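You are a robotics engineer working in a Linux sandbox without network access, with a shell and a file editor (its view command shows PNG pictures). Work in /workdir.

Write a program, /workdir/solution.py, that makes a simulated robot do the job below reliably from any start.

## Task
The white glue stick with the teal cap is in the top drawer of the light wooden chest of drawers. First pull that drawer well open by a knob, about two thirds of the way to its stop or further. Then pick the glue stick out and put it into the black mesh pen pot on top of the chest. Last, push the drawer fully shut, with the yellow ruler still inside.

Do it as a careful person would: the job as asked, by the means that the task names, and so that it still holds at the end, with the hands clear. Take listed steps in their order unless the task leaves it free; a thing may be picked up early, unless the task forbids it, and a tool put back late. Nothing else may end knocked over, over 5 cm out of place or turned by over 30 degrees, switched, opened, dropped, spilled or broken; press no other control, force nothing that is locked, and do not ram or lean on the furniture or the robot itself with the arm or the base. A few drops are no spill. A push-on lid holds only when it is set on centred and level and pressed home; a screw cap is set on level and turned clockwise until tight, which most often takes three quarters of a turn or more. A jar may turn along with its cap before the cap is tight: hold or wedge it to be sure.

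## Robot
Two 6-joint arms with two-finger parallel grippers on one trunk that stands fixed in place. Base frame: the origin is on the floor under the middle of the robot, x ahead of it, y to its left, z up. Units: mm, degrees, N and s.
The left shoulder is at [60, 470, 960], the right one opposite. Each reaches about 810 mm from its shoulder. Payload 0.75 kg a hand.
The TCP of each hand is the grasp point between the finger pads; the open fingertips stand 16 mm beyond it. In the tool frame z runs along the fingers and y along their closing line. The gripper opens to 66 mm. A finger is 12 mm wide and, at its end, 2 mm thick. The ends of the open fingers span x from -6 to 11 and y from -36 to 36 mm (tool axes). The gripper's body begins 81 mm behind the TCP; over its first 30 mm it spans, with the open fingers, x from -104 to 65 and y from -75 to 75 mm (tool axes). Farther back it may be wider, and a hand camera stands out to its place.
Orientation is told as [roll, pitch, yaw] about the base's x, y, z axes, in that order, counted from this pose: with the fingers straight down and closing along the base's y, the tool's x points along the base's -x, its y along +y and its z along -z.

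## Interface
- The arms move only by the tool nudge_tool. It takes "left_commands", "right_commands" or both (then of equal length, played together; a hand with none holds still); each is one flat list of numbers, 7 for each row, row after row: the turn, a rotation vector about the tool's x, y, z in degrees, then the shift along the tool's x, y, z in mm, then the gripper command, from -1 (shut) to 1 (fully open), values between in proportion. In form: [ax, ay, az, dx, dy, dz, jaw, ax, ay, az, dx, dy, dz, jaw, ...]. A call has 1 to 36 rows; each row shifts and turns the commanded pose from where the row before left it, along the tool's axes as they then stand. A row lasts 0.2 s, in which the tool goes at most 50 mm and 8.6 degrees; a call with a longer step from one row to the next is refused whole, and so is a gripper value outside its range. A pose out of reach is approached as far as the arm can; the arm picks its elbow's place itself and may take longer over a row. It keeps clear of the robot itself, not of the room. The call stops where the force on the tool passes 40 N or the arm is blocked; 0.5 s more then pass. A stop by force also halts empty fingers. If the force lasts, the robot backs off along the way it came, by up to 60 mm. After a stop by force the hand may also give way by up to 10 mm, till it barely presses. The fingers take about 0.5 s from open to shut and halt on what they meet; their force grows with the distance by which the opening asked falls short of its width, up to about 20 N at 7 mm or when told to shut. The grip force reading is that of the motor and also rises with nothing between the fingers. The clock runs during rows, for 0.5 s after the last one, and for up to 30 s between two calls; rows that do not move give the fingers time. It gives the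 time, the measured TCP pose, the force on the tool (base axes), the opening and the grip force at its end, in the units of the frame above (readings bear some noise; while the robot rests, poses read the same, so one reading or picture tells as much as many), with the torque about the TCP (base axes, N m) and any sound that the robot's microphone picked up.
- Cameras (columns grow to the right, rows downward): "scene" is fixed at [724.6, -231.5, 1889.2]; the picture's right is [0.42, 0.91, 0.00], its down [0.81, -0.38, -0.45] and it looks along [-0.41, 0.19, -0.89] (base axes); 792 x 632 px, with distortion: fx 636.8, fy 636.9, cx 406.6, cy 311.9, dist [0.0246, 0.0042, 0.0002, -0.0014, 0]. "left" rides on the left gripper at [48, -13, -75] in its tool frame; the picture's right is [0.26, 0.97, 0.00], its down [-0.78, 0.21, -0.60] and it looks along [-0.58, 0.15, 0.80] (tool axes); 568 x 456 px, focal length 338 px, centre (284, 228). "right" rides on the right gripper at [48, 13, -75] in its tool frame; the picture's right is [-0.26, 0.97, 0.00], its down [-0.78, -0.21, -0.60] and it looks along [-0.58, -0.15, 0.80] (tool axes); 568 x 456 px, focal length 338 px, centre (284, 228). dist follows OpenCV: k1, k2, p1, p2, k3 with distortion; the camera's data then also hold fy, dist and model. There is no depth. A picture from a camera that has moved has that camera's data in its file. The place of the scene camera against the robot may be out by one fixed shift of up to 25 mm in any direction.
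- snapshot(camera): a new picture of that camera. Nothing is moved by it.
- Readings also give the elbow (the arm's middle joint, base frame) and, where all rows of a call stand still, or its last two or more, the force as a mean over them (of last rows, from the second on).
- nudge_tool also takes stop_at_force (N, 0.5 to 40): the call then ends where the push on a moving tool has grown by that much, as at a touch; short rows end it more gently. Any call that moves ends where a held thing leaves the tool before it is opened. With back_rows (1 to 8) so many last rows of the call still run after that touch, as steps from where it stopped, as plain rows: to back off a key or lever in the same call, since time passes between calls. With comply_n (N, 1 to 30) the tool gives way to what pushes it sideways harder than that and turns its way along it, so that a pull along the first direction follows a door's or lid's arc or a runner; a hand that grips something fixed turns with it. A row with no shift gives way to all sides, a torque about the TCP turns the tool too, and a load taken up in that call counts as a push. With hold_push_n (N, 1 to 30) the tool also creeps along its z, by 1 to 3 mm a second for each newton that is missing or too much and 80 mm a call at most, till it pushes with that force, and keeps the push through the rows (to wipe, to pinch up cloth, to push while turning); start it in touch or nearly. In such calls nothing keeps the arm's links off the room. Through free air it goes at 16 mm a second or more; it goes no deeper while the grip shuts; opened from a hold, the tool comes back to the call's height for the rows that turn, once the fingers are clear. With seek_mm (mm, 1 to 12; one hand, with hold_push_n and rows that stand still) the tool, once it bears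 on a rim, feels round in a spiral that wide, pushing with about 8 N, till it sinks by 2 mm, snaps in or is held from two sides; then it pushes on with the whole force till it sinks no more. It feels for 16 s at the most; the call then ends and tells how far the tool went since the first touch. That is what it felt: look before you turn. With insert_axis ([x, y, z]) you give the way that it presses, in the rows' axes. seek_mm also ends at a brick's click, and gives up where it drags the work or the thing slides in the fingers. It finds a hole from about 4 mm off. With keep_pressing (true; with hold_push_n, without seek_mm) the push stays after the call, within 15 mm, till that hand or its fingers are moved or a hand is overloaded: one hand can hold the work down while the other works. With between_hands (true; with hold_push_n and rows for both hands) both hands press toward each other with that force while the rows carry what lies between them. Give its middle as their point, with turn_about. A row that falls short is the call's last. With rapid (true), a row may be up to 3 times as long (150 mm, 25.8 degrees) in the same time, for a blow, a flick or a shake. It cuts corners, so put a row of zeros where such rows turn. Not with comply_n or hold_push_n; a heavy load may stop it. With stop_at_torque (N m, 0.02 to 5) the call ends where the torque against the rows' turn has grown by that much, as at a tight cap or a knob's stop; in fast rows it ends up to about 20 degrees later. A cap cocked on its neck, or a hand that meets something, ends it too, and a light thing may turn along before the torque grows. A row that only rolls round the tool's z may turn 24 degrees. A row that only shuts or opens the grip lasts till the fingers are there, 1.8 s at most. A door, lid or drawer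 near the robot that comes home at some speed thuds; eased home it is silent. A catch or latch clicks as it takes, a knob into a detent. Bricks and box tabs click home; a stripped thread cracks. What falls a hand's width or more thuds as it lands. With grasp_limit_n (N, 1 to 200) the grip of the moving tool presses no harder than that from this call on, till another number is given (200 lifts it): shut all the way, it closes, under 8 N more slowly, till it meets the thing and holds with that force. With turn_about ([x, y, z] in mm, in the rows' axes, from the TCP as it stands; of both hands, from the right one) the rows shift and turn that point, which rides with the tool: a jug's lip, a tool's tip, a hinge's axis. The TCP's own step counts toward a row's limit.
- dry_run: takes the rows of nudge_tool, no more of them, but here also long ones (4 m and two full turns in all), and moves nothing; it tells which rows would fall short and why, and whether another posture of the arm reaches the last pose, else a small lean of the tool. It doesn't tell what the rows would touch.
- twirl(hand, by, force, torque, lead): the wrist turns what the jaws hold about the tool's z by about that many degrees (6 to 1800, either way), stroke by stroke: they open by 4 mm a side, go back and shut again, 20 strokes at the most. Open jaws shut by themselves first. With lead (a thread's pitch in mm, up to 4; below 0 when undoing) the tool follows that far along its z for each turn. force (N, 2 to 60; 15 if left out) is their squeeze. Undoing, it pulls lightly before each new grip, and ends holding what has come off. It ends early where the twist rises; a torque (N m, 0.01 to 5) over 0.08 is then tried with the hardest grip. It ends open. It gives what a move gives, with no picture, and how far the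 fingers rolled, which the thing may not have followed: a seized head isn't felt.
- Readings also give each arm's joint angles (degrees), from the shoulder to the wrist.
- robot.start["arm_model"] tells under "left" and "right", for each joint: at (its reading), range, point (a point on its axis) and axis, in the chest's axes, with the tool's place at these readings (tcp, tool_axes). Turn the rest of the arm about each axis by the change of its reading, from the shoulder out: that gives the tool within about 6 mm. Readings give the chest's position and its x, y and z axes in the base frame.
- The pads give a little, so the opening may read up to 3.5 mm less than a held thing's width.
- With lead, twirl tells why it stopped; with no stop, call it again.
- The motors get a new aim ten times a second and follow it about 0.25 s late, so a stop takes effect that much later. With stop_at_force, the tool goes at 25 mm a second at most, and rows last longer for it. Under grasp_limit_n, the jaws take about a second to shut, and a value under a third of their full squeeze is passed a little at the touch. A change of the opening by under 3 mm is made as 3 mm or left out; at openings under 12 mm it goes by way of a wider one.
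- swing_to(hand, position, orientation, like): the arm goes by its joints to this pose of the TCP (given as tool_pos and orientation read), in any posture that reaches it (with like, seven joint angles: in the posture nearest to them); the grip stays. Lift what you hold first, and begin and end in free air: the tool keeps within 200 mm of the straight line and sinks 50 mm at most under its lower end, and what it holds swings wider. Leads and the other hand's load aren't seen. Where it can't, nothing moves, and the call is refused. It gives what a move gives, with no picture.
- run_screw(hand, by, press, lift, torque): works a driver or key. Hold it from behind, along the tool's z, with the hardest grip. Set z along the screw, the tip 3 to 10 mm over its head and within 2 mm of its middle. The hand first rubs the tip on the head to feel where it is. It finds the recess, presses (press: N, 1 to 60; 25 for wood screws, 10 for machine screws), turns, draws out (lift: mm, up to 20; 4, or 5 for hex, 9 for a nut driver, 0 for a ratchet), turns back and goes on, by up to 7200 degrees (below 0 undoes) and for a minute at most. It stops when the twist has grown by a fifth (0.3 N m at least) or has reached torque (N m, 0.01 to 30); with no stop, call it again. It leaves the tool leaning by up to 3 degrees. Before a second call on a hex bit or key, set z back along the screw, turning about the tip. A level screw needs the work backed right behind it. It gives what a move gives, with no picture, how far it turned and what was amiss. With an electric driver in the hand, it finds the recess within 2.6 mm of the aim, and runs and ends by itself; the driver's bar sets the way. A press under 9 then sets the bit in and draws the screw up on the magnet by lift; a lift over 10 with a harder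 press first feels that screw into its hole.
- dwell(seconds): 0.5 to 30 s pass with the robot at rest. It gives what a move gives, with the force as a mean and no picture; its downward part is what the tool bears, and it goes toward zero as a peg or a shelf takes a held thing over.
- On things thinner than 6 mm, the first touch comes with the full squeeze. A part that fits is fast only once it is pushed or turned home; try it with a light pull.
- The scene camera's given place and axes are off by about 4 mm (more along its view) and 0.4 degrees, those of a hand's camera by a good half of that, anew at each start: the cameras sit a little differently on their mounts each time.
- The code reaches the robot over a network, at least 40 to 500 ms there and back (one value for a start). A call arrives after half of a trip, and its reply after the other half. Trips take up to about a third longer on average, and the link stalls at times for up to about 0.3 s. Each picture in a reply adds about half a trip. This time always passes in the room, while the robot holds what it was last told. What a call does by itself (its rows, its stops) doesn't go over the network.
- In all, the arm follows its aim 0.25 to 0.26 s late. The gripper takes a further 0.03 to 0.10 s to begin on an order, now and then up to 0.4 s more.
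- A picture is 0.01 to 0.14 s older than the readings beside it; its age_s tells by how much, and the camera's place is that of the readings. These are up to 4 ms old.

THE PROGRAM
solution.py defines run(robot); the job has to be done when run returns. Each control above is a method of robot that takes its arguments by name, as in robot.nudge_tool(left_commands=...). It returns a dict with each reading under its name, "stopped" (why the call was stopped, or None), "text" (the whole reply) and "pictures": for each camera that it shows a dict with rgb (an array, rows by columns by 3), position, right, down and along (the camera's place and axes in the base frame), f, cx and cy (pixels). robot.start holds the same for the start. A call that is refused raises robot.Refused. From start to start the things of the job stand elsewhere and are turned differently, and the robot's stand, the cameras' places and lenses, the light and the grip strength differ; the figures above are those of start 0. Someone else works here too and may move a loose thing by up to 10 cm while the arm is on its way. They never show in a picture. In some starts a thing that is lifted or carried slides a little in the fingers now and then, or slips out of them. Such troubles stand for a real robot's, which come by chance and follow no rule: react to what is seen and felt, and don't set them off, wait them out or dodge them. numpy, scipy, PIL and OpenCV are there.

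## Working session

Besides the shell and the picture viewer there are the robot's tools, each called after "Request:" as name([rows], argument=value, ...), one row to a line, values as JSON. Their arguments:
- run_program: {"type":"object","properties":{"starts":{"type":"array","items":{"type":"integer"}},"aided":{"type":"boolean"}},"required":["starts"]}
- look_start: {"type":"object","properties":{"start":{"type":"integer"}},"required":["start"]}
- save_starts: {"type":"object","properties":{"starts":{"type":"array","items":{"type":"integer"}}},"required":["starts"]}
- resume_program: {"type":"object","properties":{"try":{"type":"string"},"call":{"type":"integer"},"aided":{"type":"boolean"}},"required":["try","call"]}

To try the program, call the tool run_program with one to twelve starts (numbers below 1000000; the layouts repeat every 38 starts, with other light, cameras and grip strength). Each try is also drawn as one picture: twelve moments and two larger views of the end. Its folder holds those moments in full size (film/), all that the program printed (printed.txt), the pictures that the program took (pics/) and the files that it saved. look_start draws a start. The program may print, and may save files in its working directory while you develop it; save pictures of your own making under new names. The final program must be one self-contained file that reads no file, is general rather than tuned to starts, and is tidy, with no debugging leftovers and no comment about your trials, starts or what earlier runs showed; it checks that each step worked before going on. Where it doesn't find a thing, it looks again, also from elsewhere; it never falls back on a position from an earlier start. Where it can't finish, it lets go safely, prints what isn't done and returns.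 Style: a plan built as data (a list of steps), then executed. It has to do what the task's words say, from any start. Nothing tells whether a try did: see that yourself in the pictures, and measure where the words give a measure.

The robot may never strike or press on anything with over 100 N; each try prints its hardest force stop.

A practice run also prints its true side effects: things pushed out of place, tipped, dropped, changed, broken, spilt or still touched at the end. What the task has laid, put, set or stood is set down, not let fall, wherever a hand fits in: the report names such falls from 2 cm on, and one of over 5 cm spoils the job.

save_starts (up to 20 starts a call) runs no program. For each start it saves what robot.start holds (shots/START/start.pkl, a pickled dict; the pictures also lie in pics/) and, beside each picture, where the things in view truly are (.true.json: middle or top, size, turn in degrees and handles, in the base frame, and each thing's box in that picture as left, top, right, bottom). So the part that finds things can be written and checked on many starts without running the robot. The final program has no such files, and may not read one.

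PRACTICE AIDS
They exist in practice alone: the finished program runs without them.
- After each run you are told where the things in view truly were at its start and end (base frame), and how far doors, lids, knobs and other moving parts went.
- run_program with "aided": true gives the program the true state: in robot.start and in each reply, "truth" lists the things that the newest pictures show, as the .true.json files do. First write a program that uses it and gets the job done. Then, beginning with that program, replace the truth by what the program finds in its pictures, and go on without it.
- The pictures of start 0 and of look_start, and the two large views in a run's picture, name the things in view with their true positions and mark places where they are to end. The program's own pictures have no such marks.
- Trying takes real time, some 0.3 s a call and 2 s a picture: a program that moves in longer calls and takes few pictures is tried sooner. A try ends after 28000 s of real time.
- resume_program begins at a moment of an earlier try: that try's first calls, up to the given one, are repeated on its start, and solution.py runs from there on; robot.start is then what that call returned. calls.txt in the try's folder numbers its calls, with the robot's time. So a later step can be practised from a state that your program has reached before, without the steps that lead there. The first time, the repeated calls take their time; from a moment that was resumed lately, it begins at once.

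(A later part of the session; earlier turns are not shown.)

```bash
cd /workdir; ls; wc -l src/*.py; cat build.sh; cat src/10_head.py
```

```text
base.py
build.sh
devlog.py
dv.py
fit.py
fits4.pkl
kin.py
lib.py
mont.py
ov.py
pics
probe1.py
probe2.py
runs
shots
solution.py
src
start0
startfits.pkl
t1.py
t10.py
t11.py
t12.py
t13.py
t14.py
t15.py
t16.py
t17.py
t18.py
t19.py
t2.py
t20.py
t21.py
t3.py
t4.py
t5.py
t6.py
t7.py
t8.py
t9.py
tab.py
tp1.py
tv1.py
v
  233 src/10_head.py
  243 src/20_vision.py
  287 src/30_arm.py
  193 src/40_job.py
   28 src/90_run.py
  984 total
#!/bin/bash
# build.sh [dev]
cd /workdir
python3 - "$1" <<'PY'
import glob,sys
s='\n\n\n'.join(open(f).read().strip('\n') for f in sorted(glob.glob('src/*.py')))+'\n'
if sys.argv[1]=='dev': s+='\n\n'+open('devlog.py').read()
open('solution.py','w').write(s);compile(s,'solution.py','exec');print(len(s.splitlines()),'lines')
PY
"""Open the top drawer, move the glue stick from it into the pen pot, and shut the drawer.

Places are kept in the chest's frame: its origin is on the floor, midway under the two knobs of the
shut top drawer; u points the way the drawers open, v to the right of someone facing them, z up.
The arms truly stand a few degrees off their readings, so every picture from a hand is first matched
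to an edge model of the chest. That gives the joints' errors and the drawer's opening.
Units: mm and degrees.
"""
import itertools

import cv2
import numpy as np
from scipy.optimize import least_squares
from scipy.sparse.csgraph import dijkstra
from scipy.spatial.transform import Rotation

OUT, SIDEWAYS, UP = np.eye(3)

# The chest of drawers.
TOP_FRONT, TOP_BACK, TOP_HALF, TOP_UNDER, TOP_Z = -9.0, -459.0, 400.0, 882.0, 900.0
FACE_U, FACE_BACK, FACE_HALF, FACE_LOW, FACE_HIGH = -23.0, -41.0, 387.0, 693.0, 876.0
BOX_HALF, BOX_WALL, BOX_FLOOR, BOX_RIM, BOX_BACK = 359.0, 13.0, 730.0, 835.0, -420.0
KNOB_V, KNOB_RADIUS, DRAWER_TRAVEL = 201.0, 17.0, 343.0
KNOB_PROFILE = [(-3.0, 16.2), (1.7, KNOB_RADIUS), (7.2, 13.2)]
KNOB_HEIGHTS, SEAM_HEIGHTS = (786.0, 597.0, 395.0, 181.0), (694.0, 500.0, 290.0, 72.0)

# The pen pot and the glue stick.
POT_RADIUS, POT_BAND, POT_FLOOR, POT_RIM = 40.0, 6.0, 905.0, 998.0
STICK_LENGTH, STICK_RADIUS, CAP_LENGTH = 97.0, 12.3, 40.0

# The robot: the plate that carries the arms (base frame), and the hands (tool frame).
PLATE = np.array([[-242.0, -600.0, 773.0], [174.0, 600.0, 835.0]])
JAW_MAX, TIP_Z = 66.0, 16.0

# A picture shows the chest where about so many points of its outline lie on edges.
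GOOD_MATCH = 20


class Failure(Exception):
    """A step that did not work and cannot be mended."""


# ---------------------------------------------------------------- geometry

def unit(vectors):
    return vectors / np.linalg.norm(vectors, axis=-1, keepdims=True)


def about(axis, degrees):
    """Rotation matrices about coordinate axis 0, 1 or 2, for one angle or an array of them."""
    angle = np.radians(degrees)
    i, j = (axis + 1) % 3, (axis + 2) % 3
    matrix = np.zeros(np.shape(angle) + (3, 3))
    matrix[..., axis, axis] = 1
    matrix[..., i, i] = matrix[..., j, j] = np.cos(angle)
    matrix[..., j, i] = np.sin(angle)
    matrix[..., i, j] = -np.sin(angle)
    return matrix


def spin(vector):
    return Rotation.from_rotvec(vector, degrees=True).as_matrix()


def spin_of(matrix):
    return Rotation.from_matrix(matrix).as_rotvec(degrees=True)


def turned(matrices, vectors):
    return np.einsum("...ij,...j->...i", matrices, vectors)


def hand_axes(closing, pointing):
    """Tool axes, as columns, from the fingers' closing line and the way they point."""
    closing, pointing = np.broadcast_arrays(closing, pointing)
    return np.stack([np.cross(closing, pointing), closing, pointing], -1)


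def straight(start, end, count):
    """Poses along a straight line, without the first."""
    share = np.arange(1, count + 1)[:, None] / count
    return start[0] + share * (end[0] - start[0]), start[1] @ spin(share * spin_of(start[1].T @ end[1]))


def circle(centre, axis, radius, count=40):
    first = unit(np.cross(axis, UP if abs(axis[2]) < 0.9 else OUT))
    angle = np.linspace(0, 2 * np.pi, count, endpoint=False)[:, None]
    return centre + radius * (np.cos(angle) * first + np.sin(angle) * np.cross(axis, first))


def line(start, end, step=4.0):
    return np.linspace(start, end, max(3, int(np.linalg.norm(np.subtract(end, start)) / step)))


def box_distance(points, box):
    beyond = np.maximum(box[0] - points, points - box[1])
    return np.sqrt((np.maximum(beyond, 0) ** 2).sum(-1)) + np.minimum(beyond.max(-1), 0)


def segment_distance(points, start, end):
    along = end - start
    share = np.clip(((points - start) * along).sum(-1) / (along ** 2).sum(-1), 0, 1)
    return np.linalg.norm(points - start - share[..., None] * along, axis=-1)


def hidden(points, eye, boxes):
    """Which points lie behind one of the boxes, as seen from the eye."""
    if not len(boxes):
        return np.zeros(len(points), bool)
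    ray = (eye - points)[:, None] + 1e-9
    low = (boxes[:, 0] + 0.7 - points[:, None]) / ray
    high = (boxes[:, 1] - 0.7 - points[:, None]) / ray
    enter, leave = np.minimum(low, high).max(2), np.maximum(low, high).min(2)
    return ((enter < leave) & (leave > 0) & (enter < 1)).any(1)


# ---------------------------------------------------------------- shapes

class Outline:
    """The edges of a thing as points with their directions, and the boxes that may hide them."""

    def __init__(self, points, tangents, boxes):
        self.points, self.tangents, self.boxes = points, tangents, boxes

    @classmethod
    def of(cls, curves, boxes=()):
        return cls(np.vstack(curves), unit(np.vstack([np.gradient(curve, axis=0) for curve in curves])), boxes)


def silhouette(eye, centre, axis, profile, count=80):
    """The contour of a convex turned body, whose profile lists places along the axis with their radii."""
    sight = unit(centre - eye)
    normals = circle(np.zeros(3), sight, 1, 72)
    radial = unit(normals - np.outer(normals @ axis, axis) + 1e-9)
    corners = np.array([centre - eye + height * axis + radius * radial for height, radius in profile])
    outermost = ((corners * normals).sum(-1) / (corners @ sight)).argmax(0)
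    loop = corners[outermost, np.arange(len(normals))][[*range(len(normals)), 0]]
    run = np.append(0, np.cumsum(np.linalg.norm(np.diff(loop / (loop @ sight)[:, None], axis=0), axis=1)))
    return eye + np.column_stack([np.interp(np.arange(count) / count * run[-1], run, part) for part in loop.T])


def chest_frame(place):
    """Origin and axes, in the base frame, of a chest that stands at (x, y, heading)."""
    return np.array([place[0], place[1], 0]), about(2, place[2])


def knob_centres(opening):
    """The middles of the knobs' heads, from the top left one on."""
    return np.array([(opening * (z == KNOB_HEIGHTS[0]), v, z) for z in KNOB_HEIGHTS for v in (-KNOB_V, KNOB_V)])


def chest_boxes(opening):
    back = FACE_BACK + opening
    return np.array([
        [(TOP_BACK, -TOP_HALF, TOP_UNDER), (TOP_FRONT, TOP_HALF, TOP_Z)],
        [(TOP_BACK, -FACE_HALF, 0), (FACE_U, FACE_HALF, SEAM_HEIGHTS[0])],
        [(TOP_BACK, -FACE_HALF, 0), (FACE_BACK, -BOX_HALF, TOP_UNDER)],
        [(TOP_BACK, BOX_HALF, 0), (FACE_BACK, FACE_HALF, TOP_UNDER)],
        [(back, -FACE_HALF, FACE_LOW), (FACE_U + opening, FACE_HALF, FACE_HIGH)],
        [(BOX_BACK, -BOX_HALF, BOX_FLOOR - 20), (back, BOX_HALF, BOX_FLOOR)],
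        [(BOX_BACK, -BOX_HALF, BOX_FLOOR), (back, BOX_WALL - BOX_HALF, BOX_RIM)],
        [(BOX_BACK, BOX_HALF - BOX_WALL, BOX_FLOOR), (back, BOX_HALF, BOX_RIM)],
    ])


class ChestOutline:
    """The chest's edges as seen from near the eye, with the top drawer at about this opening."""

    def __init__(self, eye, opening):
        def across(u, half, z):
            return line((u, -half, z), (u, half, z))

        knobs = [silhouette(eye, centre, OUT, KNOB_PROFILE) for centre in knob_centres(opening)]
        fixed = knobs[2:] + [across(FACE_U, FACE_HALF, z) for z in SEAM_HEIGHTS[:0:-1]]
        fixed += [across(u, TOP_HALF, z) for u, z in ((TOP_FRONT, TOP_Z), (TOP_FRONT, TOP_UNDER), (TOP_BACK, TOP_Z))]
        moving = [knob - opening * OUT for knob in knobs[:2]]
        moving += [across(u, FACE_HALF, z) for u, z in ((FACE_U, FACE_HIGH), (FACE_U, FACE_LOW), (FACE_BACK, FACE_HIGH))]
        for side in (-1, 1):
            top, face = side * TOP_HALF, side * FACE_HALF
            fixed += [line((TOP_FRONT, top, TOP_Z), (TOP_BACK, top, TOP_Z)),
                      line((TOP_FRONT, top, TOP_Z), (TOP_FRONT, top, TOP_UNDER), 2),
                      line((FACE_U, face, SEAM_HEIGHTS[-1]), (FACE_U, face, SEAM_HEIGHTS[0]))]
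            moving += [line((FACE_U, face, FACE_LOW), (FACE_U, face, FACE_HIGH)),
                       line((FACE_U, face, FACE_HIGH), (FACE_BACK, face, FACE_HIGH), 2),
                       line((FACE_BACK, side * BOX_HALF, BOX_RIM), (BOX_BACK, side * BOX_HALF, BOX_RIM))]
        self.shut = Outline.of(fixed + moving)
        self.slide = np.outer(np.arange(len(self.shut.points)) >= sum(map(len, fixed)), OUT)

    def at(self, opening):
        return Outline(self.shut.points + opening * self.slide, self.shut.tangents, chest_boxes(opening))


def plate_outline(eye):
    """The edges at which the robot's plate stands against the floor."""
    (x0, y0, z0), (x1, y1, z1) = PLATE
    corners = [(x0, y0), (x1, y0), (x1, y1), (x0, y1)]
    edges = [line((*corners[k - 1], z), (*corners[k], z), 8) for k in range(4) for z in (z0, z1)]
    return Outline.of([edge for edge in edges if hidden(2 * edge - eye, eye, PLATE[None]).mean() < 0.5])


def pot_outline(centre):
    return Outline.of([circle(np.array([*centre, z]), UP, POT_RADIUS, 90) for z in (TOP_Z, POT_RIM)])


def finger_section(z, width):
    """Corners of the finger on the tool's +y side, cut across at z."""
    back = TIP_Z - z
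    return np.array([(x, width / 2 + y, z) for x in (-1.1 - 0.36 * back, 8.7 + 0.21 * back)
                     for y in (0, 2 + 0.42 * back)])


def finger_outline():
    """The edges of the open fingers that a hand's camera sees against the room."""
    corner = (-1.1, 33.0, 16.0)
    edges = [(corner, (7.4, 33.2, 16.4)), (corner, (-18.3, 37.7, -31.7)), ((8.5, 35.1, 16.0), (14.0, 46.2, -10.6))]
    return Outline.of([line(*edge, 1)[1:] * (1, side, 1) for edge in edges for side in (-1, 1)])


def hand_spheres(width):
    """Spheres that cover a hand with a safety margin, which is least at the fingertips."""
    def grid(*ranges):
        return np.array(list(itertools.product(*ranges)), float)

    parts = [(finger_section(z, width) * (1, side, 1), 1 + (TIP_Z - z) / 16)
             for z in (TIP_Z, 8, 0, -8, -16, -24, -34, -46, -62) for side in (-1, 1)]
    parts += [(grid((-18, 22), range(-70, 71, 20), (-86,)), 14),
              (grid((-98, -70), (-15, 15), (-103, -125)), 20),
              (grid((54,), (-13, 13), (-81,)), 19),
              (grid((-45, 0), (-15, 15), (-115,)), 30),
              (grid((0,), (0,), (-140, -170, -200)), 45)]
    return np.vstack([p for p, _ in parts]), np.concatenate([np.full(len(p), float(r)) for p, r in parts])
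```

```bash
cd /workdir; cat src/20_vision.py
```

```text
# ---------------------------------------------------------------- cameras and pictures

class Camera:
    """A lens at a place; the rows of axes are the picture's right, its down and the line of sight."""

    def __init__(self, lens, place, axes):
        self.lens, self.place, self.axes = lens, place, axes

    @classmethod
    def of(cls, picture):
        left, _, right = np.linalg.svd(np.array([picture["right"], picture["down"], picture["along"]]))
        return cls(picture, np.array(picture["position"], float), left @ right)

    def nudged(self, change):
        """Turned by the first three numbers and shifted by the next three."""
        return Camera(self.lens, self.place + change[3:6], self.axes @ spin(change[:3]).T)

    def inside(self, origin, axes):
        """The same camera told in the frame that has this origin and these axes."""
        return Camera(self.lens, (self.place - origin) @ axes, self.axes @ axes)

    def outside(self, origin, axes):
        """The reverse of inside."""
        return Camera(self.lens, origin + axes @ self.place, self.axes @ axes.T)

    def depth(self, points):
        return (points - self.place) @ self.axes[2]

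    def project(self, points):
        local = (points - self.place) @ self.axes.T
        depth = np.maximum(local[..., 2], 1.0)
        x, y = np.clip(local[..., 0] / depth, -20, 20), np.clip(local[..., 1] / depth, -20, 20)
        lens = self.lens
        if lens.get("dist") is not None:
            k1, k2, p1, p2, k3 = lens["dist"]
            r2 = np.minimum(x * x + y * y, 1.5)
            gain = 1 + r2 * (k1 + r2 * (k2 + r2 * k3))
            x, y = (x * gain + 2 * p1 * x * y + p2 * (r2 + 2 * x * x),
                    y * gain + p1 * (r2 + 2 * y * y) + 2 * p2 * x * y)
        return np.stack([lens["f"] * x + lens["cx"], lens.get("fy", lens["f"]) * y + lens["cy"]], -1)

    def rays(self, pixels):
        """The ways in which pixels look, each 1 mm deep (the slight distortion is left out)."""
        flat = (np.asarray(pixels) - (self.lens["cx"], self.lens["cy"])) / self.lens["f"]
        return flat @ self.axes[:2] + self.axes[2]

    def on_level(self, pixels, height):
        rays = self.rays(pixels)
        return self.place + rays * (height - self.place[2]) / rays[..., 2:]


def sample(image, pixels, mode=cv2.INTER_LINEAR):
    """The image at an array of pixels; zero outside it."""
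    flat = pixels.reshape(-1, pixels.shape[-2], 2).astype(np.float32)
    values = cv2.remap(image, flat[..., 0], flat[..., 1], mode)
    return values.reshape(pixels.shape[:-1] + image.shape[2:])


class Picture:
    """A picture with its gradients of lightness and warmth, and the part that no finger covers."""

    DIRECTIONS = 12

    def __init__(self, rgb, free=None):
        self.colour = cv2.GaussianBlur(np.asarray(rgb, np.float32), (0, 0), 1.0)
        total = self.colour.sum(2) + 40
        self.lightness = np.log(total)
        self.warmth = (self.colour[..., 0] - self.colour[..., 2]) / total
        self.gradients = np.dstack([cv2.Sobel(plane, -1, dx, 1 - dx) / 8
                                    for plane in (self.lightness, 3 * self.warmth) for dx in (1, 0)])
        self.free = np.ones(total.shape, np.float32) if free is None else free

    @staticmethod
    def strength(gradients, normal):
        """How clear an edge across this normal is, from 0 to 1."""
        gx, gy, nx, ny = gradients[..., 0::2], gradients[..., 1::2], normal[..., :1], normal[..., 1:]
        excess = np.linalg.norm(gx * nx + gy * ny, axis=-1) - 2 * np.linalg.norm(gy * nx - gx * ny, axis=-1)
        excess = np.maximum(excess - 0.006, 0)
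        return excess / (excess + 0.03)

    def edge_maps(self):
        angles = np.arange(self.DIRECTIONS) * np.pi / self.DIRECTIONS
        normals = np.column_stack([np.cos(angles), np.sin(angles)]).astype(np.float32)
        return [cv2.GaussianBlur(self.strength(self.gradients, n) * self.free, (0, 0), 1.5) for n in normals]

    def nearest_edges(self, pixels, normals, reach):
        """For each pixel: how far along its normal the best edge lies, and how clear it is."""
        offsets = np.arange(-reach, reach + 0.1, 0.5)
        probes = pixels[:, None] + offsets[:, None] * normals[:, None]
        clear = self.strength(sample(self.gradients, probes), normals[:, None]) * sample(self.free, probes)
        peaks = np.zeros_like(clear)
        peaks[:, 1:-1] = clear[:, 1:-1] * (clear[:, 1:-1] >= clear[:, 2:]) * (clear[:, 1:-1] > clear[:, :-2])
        best = (peaks * np.exp(-0.5 * (offsets / (0.6 * reach)) ** 2)).argmax(1)
        return offsets[best], peaks[np.arange(len(pixels)), best]


class Belief:
    """Some numbers and their covariance."""

    def __init__(self, mean, cov):
        self.mean, self.cov = np.array(mean, float), np.array(cov, float)

    @classmethod
    def around(cls, mean, spread):
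        return cls(np.zeros(len(spread)) + mean, np.diag(np.square(spread)))

    def joined(self, mean, spread):
        """With further numbers that are independent of these."""
        both = Belief.around(np.append(self.mean, mean), np.append(0 * self.mean, spread))
        both.cov[:len(self.mean), :len(self.mean)] = self.cov
        return both

    def first(self, count):
        return Belief(self.mean[:count], self.cov[:count, :count])


class EdgeMatch:
    """Finds the numbers for which an outline lies on the edges in a picture.

    model(numbers) gives a camera and an outline. The result is in belief; score is about the number
    of outline points that lie on a clear edge.
    """

    def __init__(self, picture, model, prior, draws=3000, noise=3.0):
        self.picture, self.model, self.prior, self.noise = picture, model, prior, noise
        self.firmness = np.linalg.inv(prior.cov)
        starts = [prior.mean] + (self.guesses(draws) if draws else [])
        self.score, self.belief = max((self.refined(start) for start in starts), key=lambda found: found[0])

    def surprise(self, numbers):
        change = numbers - self.prior.mean
        return 0.5 * ((change @ self.firmness) * change).sum(-1)

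    def in_view(self, numbers, margin=0, spacing=7):
        """The outline's points that show, thinned out evenly, with their pixels and normals."""
        camera, outline = self.model(numbers)
        pixels = camera.project(outline.points)
        size = np.array(self.picture.free.shape[::-1])
        shown = np.flatnonzero((camera.depth(outline.points) > 20)
                               & ((pixels > -margin) & (pixels < size + margin)).all(1))
        shown = shown[~hidden(outline.points[shown], camera.place, outline.boxes)]
        chosen = shown[np.unique(pixels[shown] // spacing @ (1, 1000), return_index=True)[1]]
        along = unit(camera.project(outline.points[chosen] + 0.05 * outline.tangents[chosen]) - pixels[chosen] + 1e-9)
        return chosen, pixels[chosen], along[:, ::-1] * (-1, 1)

    def slopes(self, numbers, chosen, pixels):
        moved = [self.model(numbers + step) for step in 0.01 * np.eye(len(numbers))]
        return np.stack([camera.project(outline.points[chosen]) - pixels for camera, outline in moved], -1) / 0.01

    def guesses(self, draws, most=10):
        """A random search from coarse to fine; gives a few guesses that differ from one another."""
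        chosen, pixels, normals = self.in_view(self.prior.mean, margin=60, spacing=10)
        if len(chosen) < 8:
            return []
        slopes = self.slopes(self.prior.mean, chosen, pixels)
        direction = np.round(np.arctan2(normals[:, 1], normals[:, 0]) / np.pi * Picture.DIRECTIONS).astype(int)
        random, root = np.random.default_rng(0), np.linalg.cholesky(self.prior.cov)
        edge_maps, changes = self.picture.edge_maps(), np.zeros((draws // 30, len(root)))
        for spread, blur in ((1.0, 12), (0.3, 6), (0.12, 4)):
            changes = np.repeat(changes[:draws // 30], 30, 0)
            changes += spread * random.normal(size=changes.shape) @ root.T
            disc = cv2.getStructuringElement(cv2.MORPH_ELLIPSE, (blur + 1, blur + 1))
            maps = np.stack([np.pad(cv2.GaussianBlur(cv2.dilate(m, disc), (0, 0), blur / 2), 1) for m in edge_maps])
            at = np.round(pixels + 1 + np.einsum("pak,nk->npa", slopes, changes)).astype(int)
            at = np.clip(at, 0, np.array(maps.shape[:0:-1]) - 1)
            scores = maps[direction % Picture.DIRECTIONS, at[..., 1], at[..., 0]].sum(1)
            changes = changes[np.argsort(self.surprise(self.prior.mean + changes) - scores)]
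        across, kept = np.einsum("pak,pa->pk", slopes, normals), []
        for change in changes[:draws // 10]:
            if len(kept) < most and all(np.sqrt(np.mean((across @ (change - other)) ** 2)) > 3 for other in kept):
                kept.append(change)
        return [self.prior.mean + change for change in kept]

    def refined(self, numbers):
        for reach in (9, 6, 4, 3, 3):
            chosen, pixels, normals = self.in_view(numbers)
            if len(chosen) < 8:
                return -np.inf, self.prior
            offsets, clear = self.picture.nearest_edges(pixels, normals, reach)
            across = np.einsum("pak,pa->pk", self.slopes(numbers, chosen, pixels), normals)
            step = np.zeros(len(numbers))
            for _ in range(3):
                weights = clear / (1 + ((offsets - across @ step) * 3 / reach) ** 2) / self.noise ** 2
                firmness = across.T @ (across * weights[:, None]) + self.firmness
                step = np.linalg.solve(firmness, across.T @ (weights * offsets)
                                       - self.firmness @ (numbers - self.prior.mean))
            numbers = numbers + step
        misses = (offsets - across @ step) / 1.5
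        score = (clear * np.exp(-0.5 * misses ** 2) - 0.1 * sample(self.picture.free, pixels)).sum()
        return score - self.surprise(numbers), Belief(numbers, np.linalg.inv(firmness))


class View:
    """A picture with its camera in the chest's frame; sure tells whether the chest confirmed that camera."""

    def __init__(self, camera, picture, sure=True):
        self.camera, self.picture, self.sure = camera, picture, sure


def free_of_fingers(camera, width, load):
    """The part of a hand camera's picture that fingers and load leave free; all is in the tool frame."""
    covered = np.zeros(camera.lens["rgb"].shape[:2], np.uint8)
    finger = np.vstack([finger_section(z, width) for z in (TIP_Z, -56)])
    bodies = [finger, finger * (1, -1, 1)]
    if len(load):
        bodies.append(np.vstack([circle(end, unit(load[-1] - load[0]), STICK_RADIUS + 3) for end in load[[0, -1]]]))
    for corners in bodies:
        cv2.fillConvexPoly(covered, cv2.convexHull(camera.project(corners).astype(np.int32)), 1)
    return 1 - cv2.dilate(covered, np.ones((13, 13), np.uint8)).astype(np.float32)


# ---------------------------------------------------------------- finding things

def yellowness(picture):
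    """How much yellower each pixel is than the grey things in the picture."""
    red, green, blue = np.moveaxis(picture.colour + 15, -1, 0)
    yellow = np.log(red * green / blue ** 2)
    return yellow - np.float32(np.percentile(yellow, 30))


def chest_guesses(camera, picture):
    """Rough places (x, y, heading) where the chest would cover the wood in a picture from the base frame."""
    height, width = picture.free.shape
    pixels = np.mgrid[5:width:14, 5:height:14].T
    yellow, free = sample(cv2.blur(yellowness(picture), (7, 7)), pixels).ravel(), sample(picture.free, pixels).ravel()
    ends = camera.place + 4000 * camera.rays(pixels.reshape(-1, 2))
    body = np.array([[(TOP_BACK, -TOP_HALF, SEAM_HEIGHTS[-1]), (TOP_FRONT, TOP_HALF, TOP_Z)]])
    random, found = np.random.default_rng(0), []
    for least_yellow, heading in itertools.product((0.13, 0.22, 0.33), (100, 140, 180, 220, 260)):
        worth = (np.clip((yellow - least_yellow) / 0.08 + 0.5, 0, 1) - 0.4) * free

        def cover(place):
            origin, axes = chest_frame(place)
            facing_robot = origin @ axes[:, 0] < 0
            return facing_robot * worth[hidden((ends - origin) @ axes, (camera.place - origin) @ axes, body)].sum()

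        places = np.array([(650.0, 0, heading)])
        for scale in (1, 0.3, 0.15, 0.08, 0.04, 0.02):
            tried = places[random.integers(len(places), size=200)] + scale * random.normal(0, (250, 450, 12), (200, 3))
            places = np.array(sorted([*places, *tried], key=cover, reverse=True)[:6])
        if all(np.abs(places[0] - other).max() > 12 for other in found):
            found.append(places[0])
    return found
```

```bash
cd /workdir; cat src/30_arm.py
```

```text
# ---------------------------------------------------------------- the arms

class Linkage:
    """The geometry of one arm in the base frame. A pose is a place and the tool's axes."""

    UPPER, FORE, HAND, BEND = 305.9, 300.0, 199.7, 11.31
    LOW, HIGH = np.array([-168, -98, 24, -168, 12, -168]), np.array([168, 66, 165, 168, 120, 168])

    def __init__(self, side):
        mirror = -1 if side == "left" else 1
        self.signs = np.array([mirror, 1, 1, mirror, 1, mirror])
        self.shoulder = np.array([60.0, -470.0 * mirror, 960.0])

    def chain(self, joints):
        """Elbow, wrist and tool axes."""
        q = np.moveaxis(joints * self.signs, -1, 0)
        waist = about(2, q[0])
        elbow = self.shoulder + self.UPPER * (waist @ about(1, q[1] + self.BEND))[..., 2]
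        forearm = waist @ about(1, q[1] + q[2])
        return elbow, elbow + self.FORE * forearm[..., 2], forearm @ about(2, q[3]) @ about(1, q[4]) @ about(2, q[5])

    def pose(self, joints):
        _, wrist, axes = self.chain(joints)
        return wrist + self.HAND * axes[..., 2], axes

    def solve(self, place, axes):
        """The joints for a pose; one that is too far off gives a straight elbow, which has no slack."""
        def angle(a, b, opposite):
            return np.degrees(np.arccos(np.clip((a * a + b * b - opposite ** 2) / (2 * a * b), -1, 1)))

        def bearing(y, x):
            return np.degrees(np.arctan2(y, x))

        x, y, z = np.moveaxis(place - self.HAND * axes[..., 2] - self.shoulder, -1, 0)
        reach, waist = np.sqrt(x * x + y * y + z * z), bearing(y, x)
        lift = bearing(np.hypot(x, y), z) - angle(reach, self.UPPER, self.FORE) - self.BEND
        elbow = 180 - angle(self.UPPER, self.FORE, reach) + self.BEND
        wrist = np.swapaxes(about(2, waist) @ about(1, lift + elbow), -1, -2) @ axes
        return self.signs * np.stack([waist, lift, elbow, bearing(wrist[..., 1, 2], wrist[..., 0, 2]),
                                      np.degrees(np.arccos(np.clip(wrist[..., 2, 2], -1, 1))),
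                                      bearing(wrist[..., 2, 1], -wrist[..., 2, 0])], -1)

    def slack(self, joints):
        """Degrees that are left to the nearest end of a joint's useful range."""
        return np.minimum(joints - self.LOW, self.HIGH - joints).min(-1)

    def between(self, start, end, pace):
        """Joints from start to end, without the first, with the tool going at most pace mm a step."""
        place, axes = self.pose(np.linspace(start, end, 11))
        shift = np.linalg.norm(np.diff(place, axis=0), axis=1).max()
        turn = max(np.linalg.norm(spin_of(np.swapaxes(axes[:-1], 1, 2) @ axes[1:]), axis=1).max(),
                   np.abs(end - start).max() / 10)
        return np.linspace(start, end, 2 + int(10 * max(shift, 5 * turn) / pace))[1:]


class Room:
    """What is known about the chest and the things; gap tells how far points are from all that."""

    # Over the back of the top stand other things, tall ones farthest back.
    KEEP_OUT = np.array([[(TOP_BACK, -TOP_HALF - 20, TOP_Z), (-170, TOP_HALF, 1330)],
                         [(TOP_BACK, -TOP_HALF, TOP_Z), (-100, TOP_HALF, 965)]])
    ROBOT = np.array([PLATE, [(-60, 370, 835), (140, 570, 1000)], [(-60, -570, 835), (140, -370, 1000)],
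                      [(-260, -600, 835), (-120, 600, 2000)]])

    def __init__(self):
        self.origin, self.axes = np.zeros(3), np.eye(3)
        self.opening, self.opening_spread = 0.0, 1.0
        self.pot, self.stick = None, None

    def from_base(self, points):
        return (points - self.origin) @ self.axes

    def to_base(self, points):
        return self.origin + points @ self.axes.T

    def gap(self, points, opening, ignore):
        boxes = [*chest_boxes(opening), *self.KEEP_OUT]
        for centre in knob_centres(opening)[2 if "knob" in ignore else 0:4]:
            boxes.append(centre + [(FACE_U, -KNOB_RADIUS, -KNOB_RADIUS), (8, KNOB_RADIUS, KNOB_RADIUS)])
        in_base = self.to_base(points)
        gaps = [box_distance(points, box) for box in boxes] + [box_distance(in_base, box) for box in self.ROBOT]
        if self.pot is not None:
            from_wall = np.linalg.norm(points[..., :2] - self.pot, axis=-1) - POT_RADIUS + 1
            gaps.append(np.hypot(from_wall, np.maximum(points[..., 2] - POT_RIM, 0)) - 1)
        if self.stick is not None and "stick" not in ignore:
            gaps.append(segment_distance(points, self.stick.top, self.stick.foot) - STICK_RADIUS)
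        return np.min(gaps, 0)


class Arm:
    """One arm. Joints are as read; poses are where the hand truly is, in the chest's frame.

    The belief holds the errors of the six joints and of the chest's place.
    """

    SPREAD = [1.2, 0.8, 0.8, 3.0, 2.0, 3.0, 10.0, 10.0, 4.0]
    HOME = np.array([0.0, -19.3, 90.8, 0, 108.9, 0])

    def __init__(self, robot, side, room):
        self.robot, self.side, self.room, self.linkage = robot, side, room, Linkage(side)
        self.belief, self.other = Belief.around(0, self.SPREAD), None
        self.jaw, self.load = 1.0, np.zeros((0, 3))
        self.read(robot.start)
        self.aim = self.joints_at_look = self.joints
        self.told_mount = Camera.of(robot.start["pictures"][side]).inside(*self.linkage.pose(self.joints))
        self.mount_change, self.mount_score = np.zeros(6), 0

    # Where the arm is.

    def read(self, reply):
        roll, pitch, yaw = reply[f"{self.side}_orientation"]
        axes = about(2, yaw) @ about(1, pitch) @ about(0, roll) @ np.diag([-1, 1, -1])
        self.joints = self.linkage.solve(np.array(reply[f"{self.side}_tool_pos"]), axes)
        self.width = reply[f"{self.side}_grip_width"]

    def pose(self, joints=None, errors=None):
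        joints = self.joints if joints is None else joints
        errors = self.belief.mean if errors is None else errors
        place, axes = self.linkage.pose(joints + errors[:6])
        return self.room.from_base(place) + errors[6:9], self.room.axes.T @ axes

    def solve(self, place, axes):
        errors = self.belief.mean
        return self.linkage.solve(self.room.to_base(place - errors[6:]), self.room.axes @ axes) - errors[:6]

    def spheres(self, joints, width):
        """Centres and radii of spheres that cover the hand, its load and the arm."""
        place, axes = self.pose(joints)
        elbow, wrist, _ = self.linkage.chain(joints + self.belief.mean[:6])
        links = [wrist + share * (elbow - wrist) for share in (0.2, 0.4, 0.6, 0.8, 1)]
        links += [elbow + share * (self.linkage.shoulder - elbow) for share in (0.2, 0.4)]
        local, radii = hand_spheres(width)
        local = np.vstack([local, self.load])
        centres = np.concatenate([place[..., None, :] + local @ np.swapaxes(axes, -1, -2),
                                  self.room.from_base(np.stack(links, -2)) + self.belief.mean[6:]], -2)
        return centres, np.concatenate([radii, [STICK_RADIUS] * len(self.load), [45.0] * len(links)])

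    def clearance(self, joints, width=None, opening=None, ignore=(), other_joints=None):
        """For each posture: the least gap to the room, the other arm and its own forearm."""
        centres, radii = self.spheres(joints, self.width if width is None else width)
        gaps = self.room.gap(centres, self.room.opening if opening is None else opening, ignore) - radii
        others, other_radii = self.other.spheres(self.other.joints if other_joints is None else other_joints, JAW_MAX)
        for centre in (*others[-7:], others[0], *others[other_radii >= 30][:7:2]):
            gaps = np.minimum(gaps, np.linalg.norm(centres - centre, axis=-1) - radii - 100)
        body = (radii > 10) & (radii < 25)
        forearm = segment_distance(centres[..., body, :], centres[..., -7:-6, :], centres[..., -3:-2, :])
        return np.minimum(gaps.min(-1), 3 * (forearm - radii[body] - 25).min(-1))

    def ease(self, pose, width, opening=None, ignore=()):
        """For many poses: the lesser of slack and clearance, with the other arm at home. It must be above 0."""
        joints = self.solve(*pose)
        ease = self.linkage.slack(joints)
        reached = ease > 0
        if reached.any():
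            ease[reached] = np.minimum(ease[reached], self.clearance(joints[reached], width, opening, ignore, self.HOME))
        return ease

    def faded(self, joints):
        """The belief as it holds for another posture than that of the last look."""
        fade = 0.01 + min(0.12, np.abs(joints - self.joints_at_look).max() / 500)
        return Belief(self.belief.mean, (1 - fade) * self.belief.cov + fade * np.diag(np.square(self.SPREAD)))

    def doubt(self, joints):
        """How far the hand is likely to be from where it is thought to be, in this posture."""
        steps = np.linalg.cholesky(self.faded(joints).cov).T
        moved = [self.pose(joints, self.belief.mean + step)[0] for step in steps]
        return np.linalg.norm(moved - self.pose(joints)[0], 2)

    def margin(self, joints):
        """The gap to keep in free moves to this posture."""
        return np.clip(2 * self.doubt(joints), 14, 40)

    # Seeing.

    def mount(self):
        return self.told_mount.nudged(self.mount_change)

    def calibrate_mount(self, raw):
        """The open fingers in a picture tell how the camera truly sits on the hand."""
        fingers = finger_outline()
        match = EdgeMatch(Picture(raw["rgb"]), lambda change: (self.told_mount.nudged(change), fingers),
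                          Belief.around(0, [0.2] * 3 + [2.0] * 3), 900, noise=1.5)
        if match.score > self.mount_score:
            self.mount_change, self.mount_score = match.belief.mean, match.score

    def match(self, raw, belief):
        """Matches the chest to one of this hand's pictures; gives the match and the View."""
        told, mount = Camera.of(raw), self.mount()
        axes = told.axes.T @ self.told_mount.axes
        joints = self.linkage.solve(told.place - axes @ self.told_mount.place, axes)
        picture = Picture(raw["rgb"], free_of_fingers(mount, self.width, self.load))
        chest = ChestOutline(mount.outside(*self.pose(joints)).place, self.room.opening)

        def model(numbers):
            return mount.outside(*self.pose(joints, numbers)), chest.at(numbers[9])

        match = EdgeMatch(picture, model, belief.joined([self.room.opening], [self.room.opening_spread]))
        return match, View(model(match.belief.mean)[0], picture)

    def look(self, raw=None):
        """Corrects the belief and the drawer's opening by a picture, a new one unless it is given."""
        raw = raw or self.robot.snapshot(camera=self.side)["pictures"][self.side]
        if self.width > JAW_MAX - 2:
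            self.calibrate_mount(raw)
        match, view = self.match(raw, self.faded(self.joints))
        second, second_view = self.match(raw, Belief.around(0, self.SPREAD))
        if second.score > 1.3 * match.score + 10:
            match, view = second, second_view
        view.sure = match.score > GOOD_MATCH
        if view.sure:
            self.belief, self.joints_at_look = match.belief.first(9), self.joints
            self.room.opening = float(np.clip(match.belief.mean[9], 0, DRAWER_TRAVEL))
            self.room.opening_spread = max(np.sqrt(match.belief.cov[9, 9]), 1.0)
        return view

    # Moving.

    def send(self, path, **options):
        """Commands these joints, a row each. Tells whether the rows ran to their end."""
        for first in range(0, len(path), 36):
            places, axes = self.linkage.pose(np.vstack([self.aim, path[first:first + 36]]))
            back = np.swapaxes(axes[:-1], 1, 2)
            rows = np.column_stack([spin_of(back @ axes[1:]), turned(back, np.diff(places, axis=0)),
                                    np.full(len(back), self.jaw)])
            reply = self.robot.nudge_tool(**{f"{self.side}_commands": rows.ravel().tolist()}, **options)
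            self.read(reply)
            if reply["stopped"]:
                self.aim = self.joints
                return False
            self.aim = path[first:first + 36][-1]
        return True

    def grip(self, width, **options):
        self.jaw = 2 * width / JAW_MAX - 1
        self.send(np.tile(self.aim, (4, 1)), **options)

    def relax(self):
        """Takes the command back to where the arm is, so that it presses on nothing."""
        self.send(self.linkage.between(self.aim, self.joints, 10))

    def slide(self, place, axes, pace=12, within=None):
        """Goes straight to a pose; with within, it goes on till the joints' friction is made up for."""
        start = self.pose()
        count = 1 + int(max(np.linalg.norm(place - start[0]), 5 * np.linalg.norm(spin_of(start[1].T @ axes))) / pace)
        path = self.solve(*straight(start, (place, axes), count))
        if self.linkage.slack(path).min() < -5 or np.abs(np.diff([self.joints, *path], axis=0)).max() > 25:
            raise Failure("a straight move is out of reach")
        if not self.send(path + self.aim - self.joints):
            raise Failure("the hand met something")
        for _ in range(4 if within else 0):
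            if np.linalg.norm(self.pose()[0] - place) > within:
                self.send(self.linkage.between(self.aim, self.aim + np.clip(path[-1] - self.joints, -2, 2), 5))

    def route(self, goal):
        """Stations on a way to these joints that keeps clear of everything, or None."""
        margin = self.margin(goal)
        need = min(margin, self.clearance(np.array([self.joints, goal])).min() - 1)
        random = np.random.default_rng(0)
        vias = random.dirichlet([0.6] * 3, 150) @ [self.joints, goal, self.HOME]
        vias += random.normal((0, -8, 0, 0, 0, 0), (10, 12, 12, 10, 10, 10), vias.shape)
        vias = vias[(self.linkage.slack(vias) > 0) & (self.clearance(vias) > margin)][:60]
        stations = np.vstack([self.joints, goal, vias])
        lengths = np.linalg.norm((stations[:, None] - stations) * (1, 1, 1, 0.4, 0.4, 0.2), axis=-1) + 10
        cleared = set()
        for _ in range(300):
            before, way = dijkstra(lengths, indices=1, return_predecessors=True)[1], [0]
            while before[way[-1]] >= 0:
                way.append(before[way[-1]])
            for leg in sorted(set(zip(way, way[1:])) - cleared):
                if self.clearance(self.linkage.between(*stations[list(leg)], 12)).min() < need:
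                    lengths[leg], lengths[leg[::-1]] = 0, 0
                    break
                cleared.add(leg)
            else:
                return stations[way[1:]] if way[-1] == 1 else None
        return None

    def travel(self, goal, pace=28):
        """Goes to these joints through free air."""
        stations = self.route(goal)
        if stations is None:
            raise Failure("there is no free way for the arm")
        for station in stations:
            if not self.send(self.linkage.between(self.aim, station, pace)):
                raise Failure("the arm met something")
        if np.linalg.norm(self.pose()[0] - self.pose(goal)[0]) > 45:
            raise Failure("the arm did not get to its goal")
```

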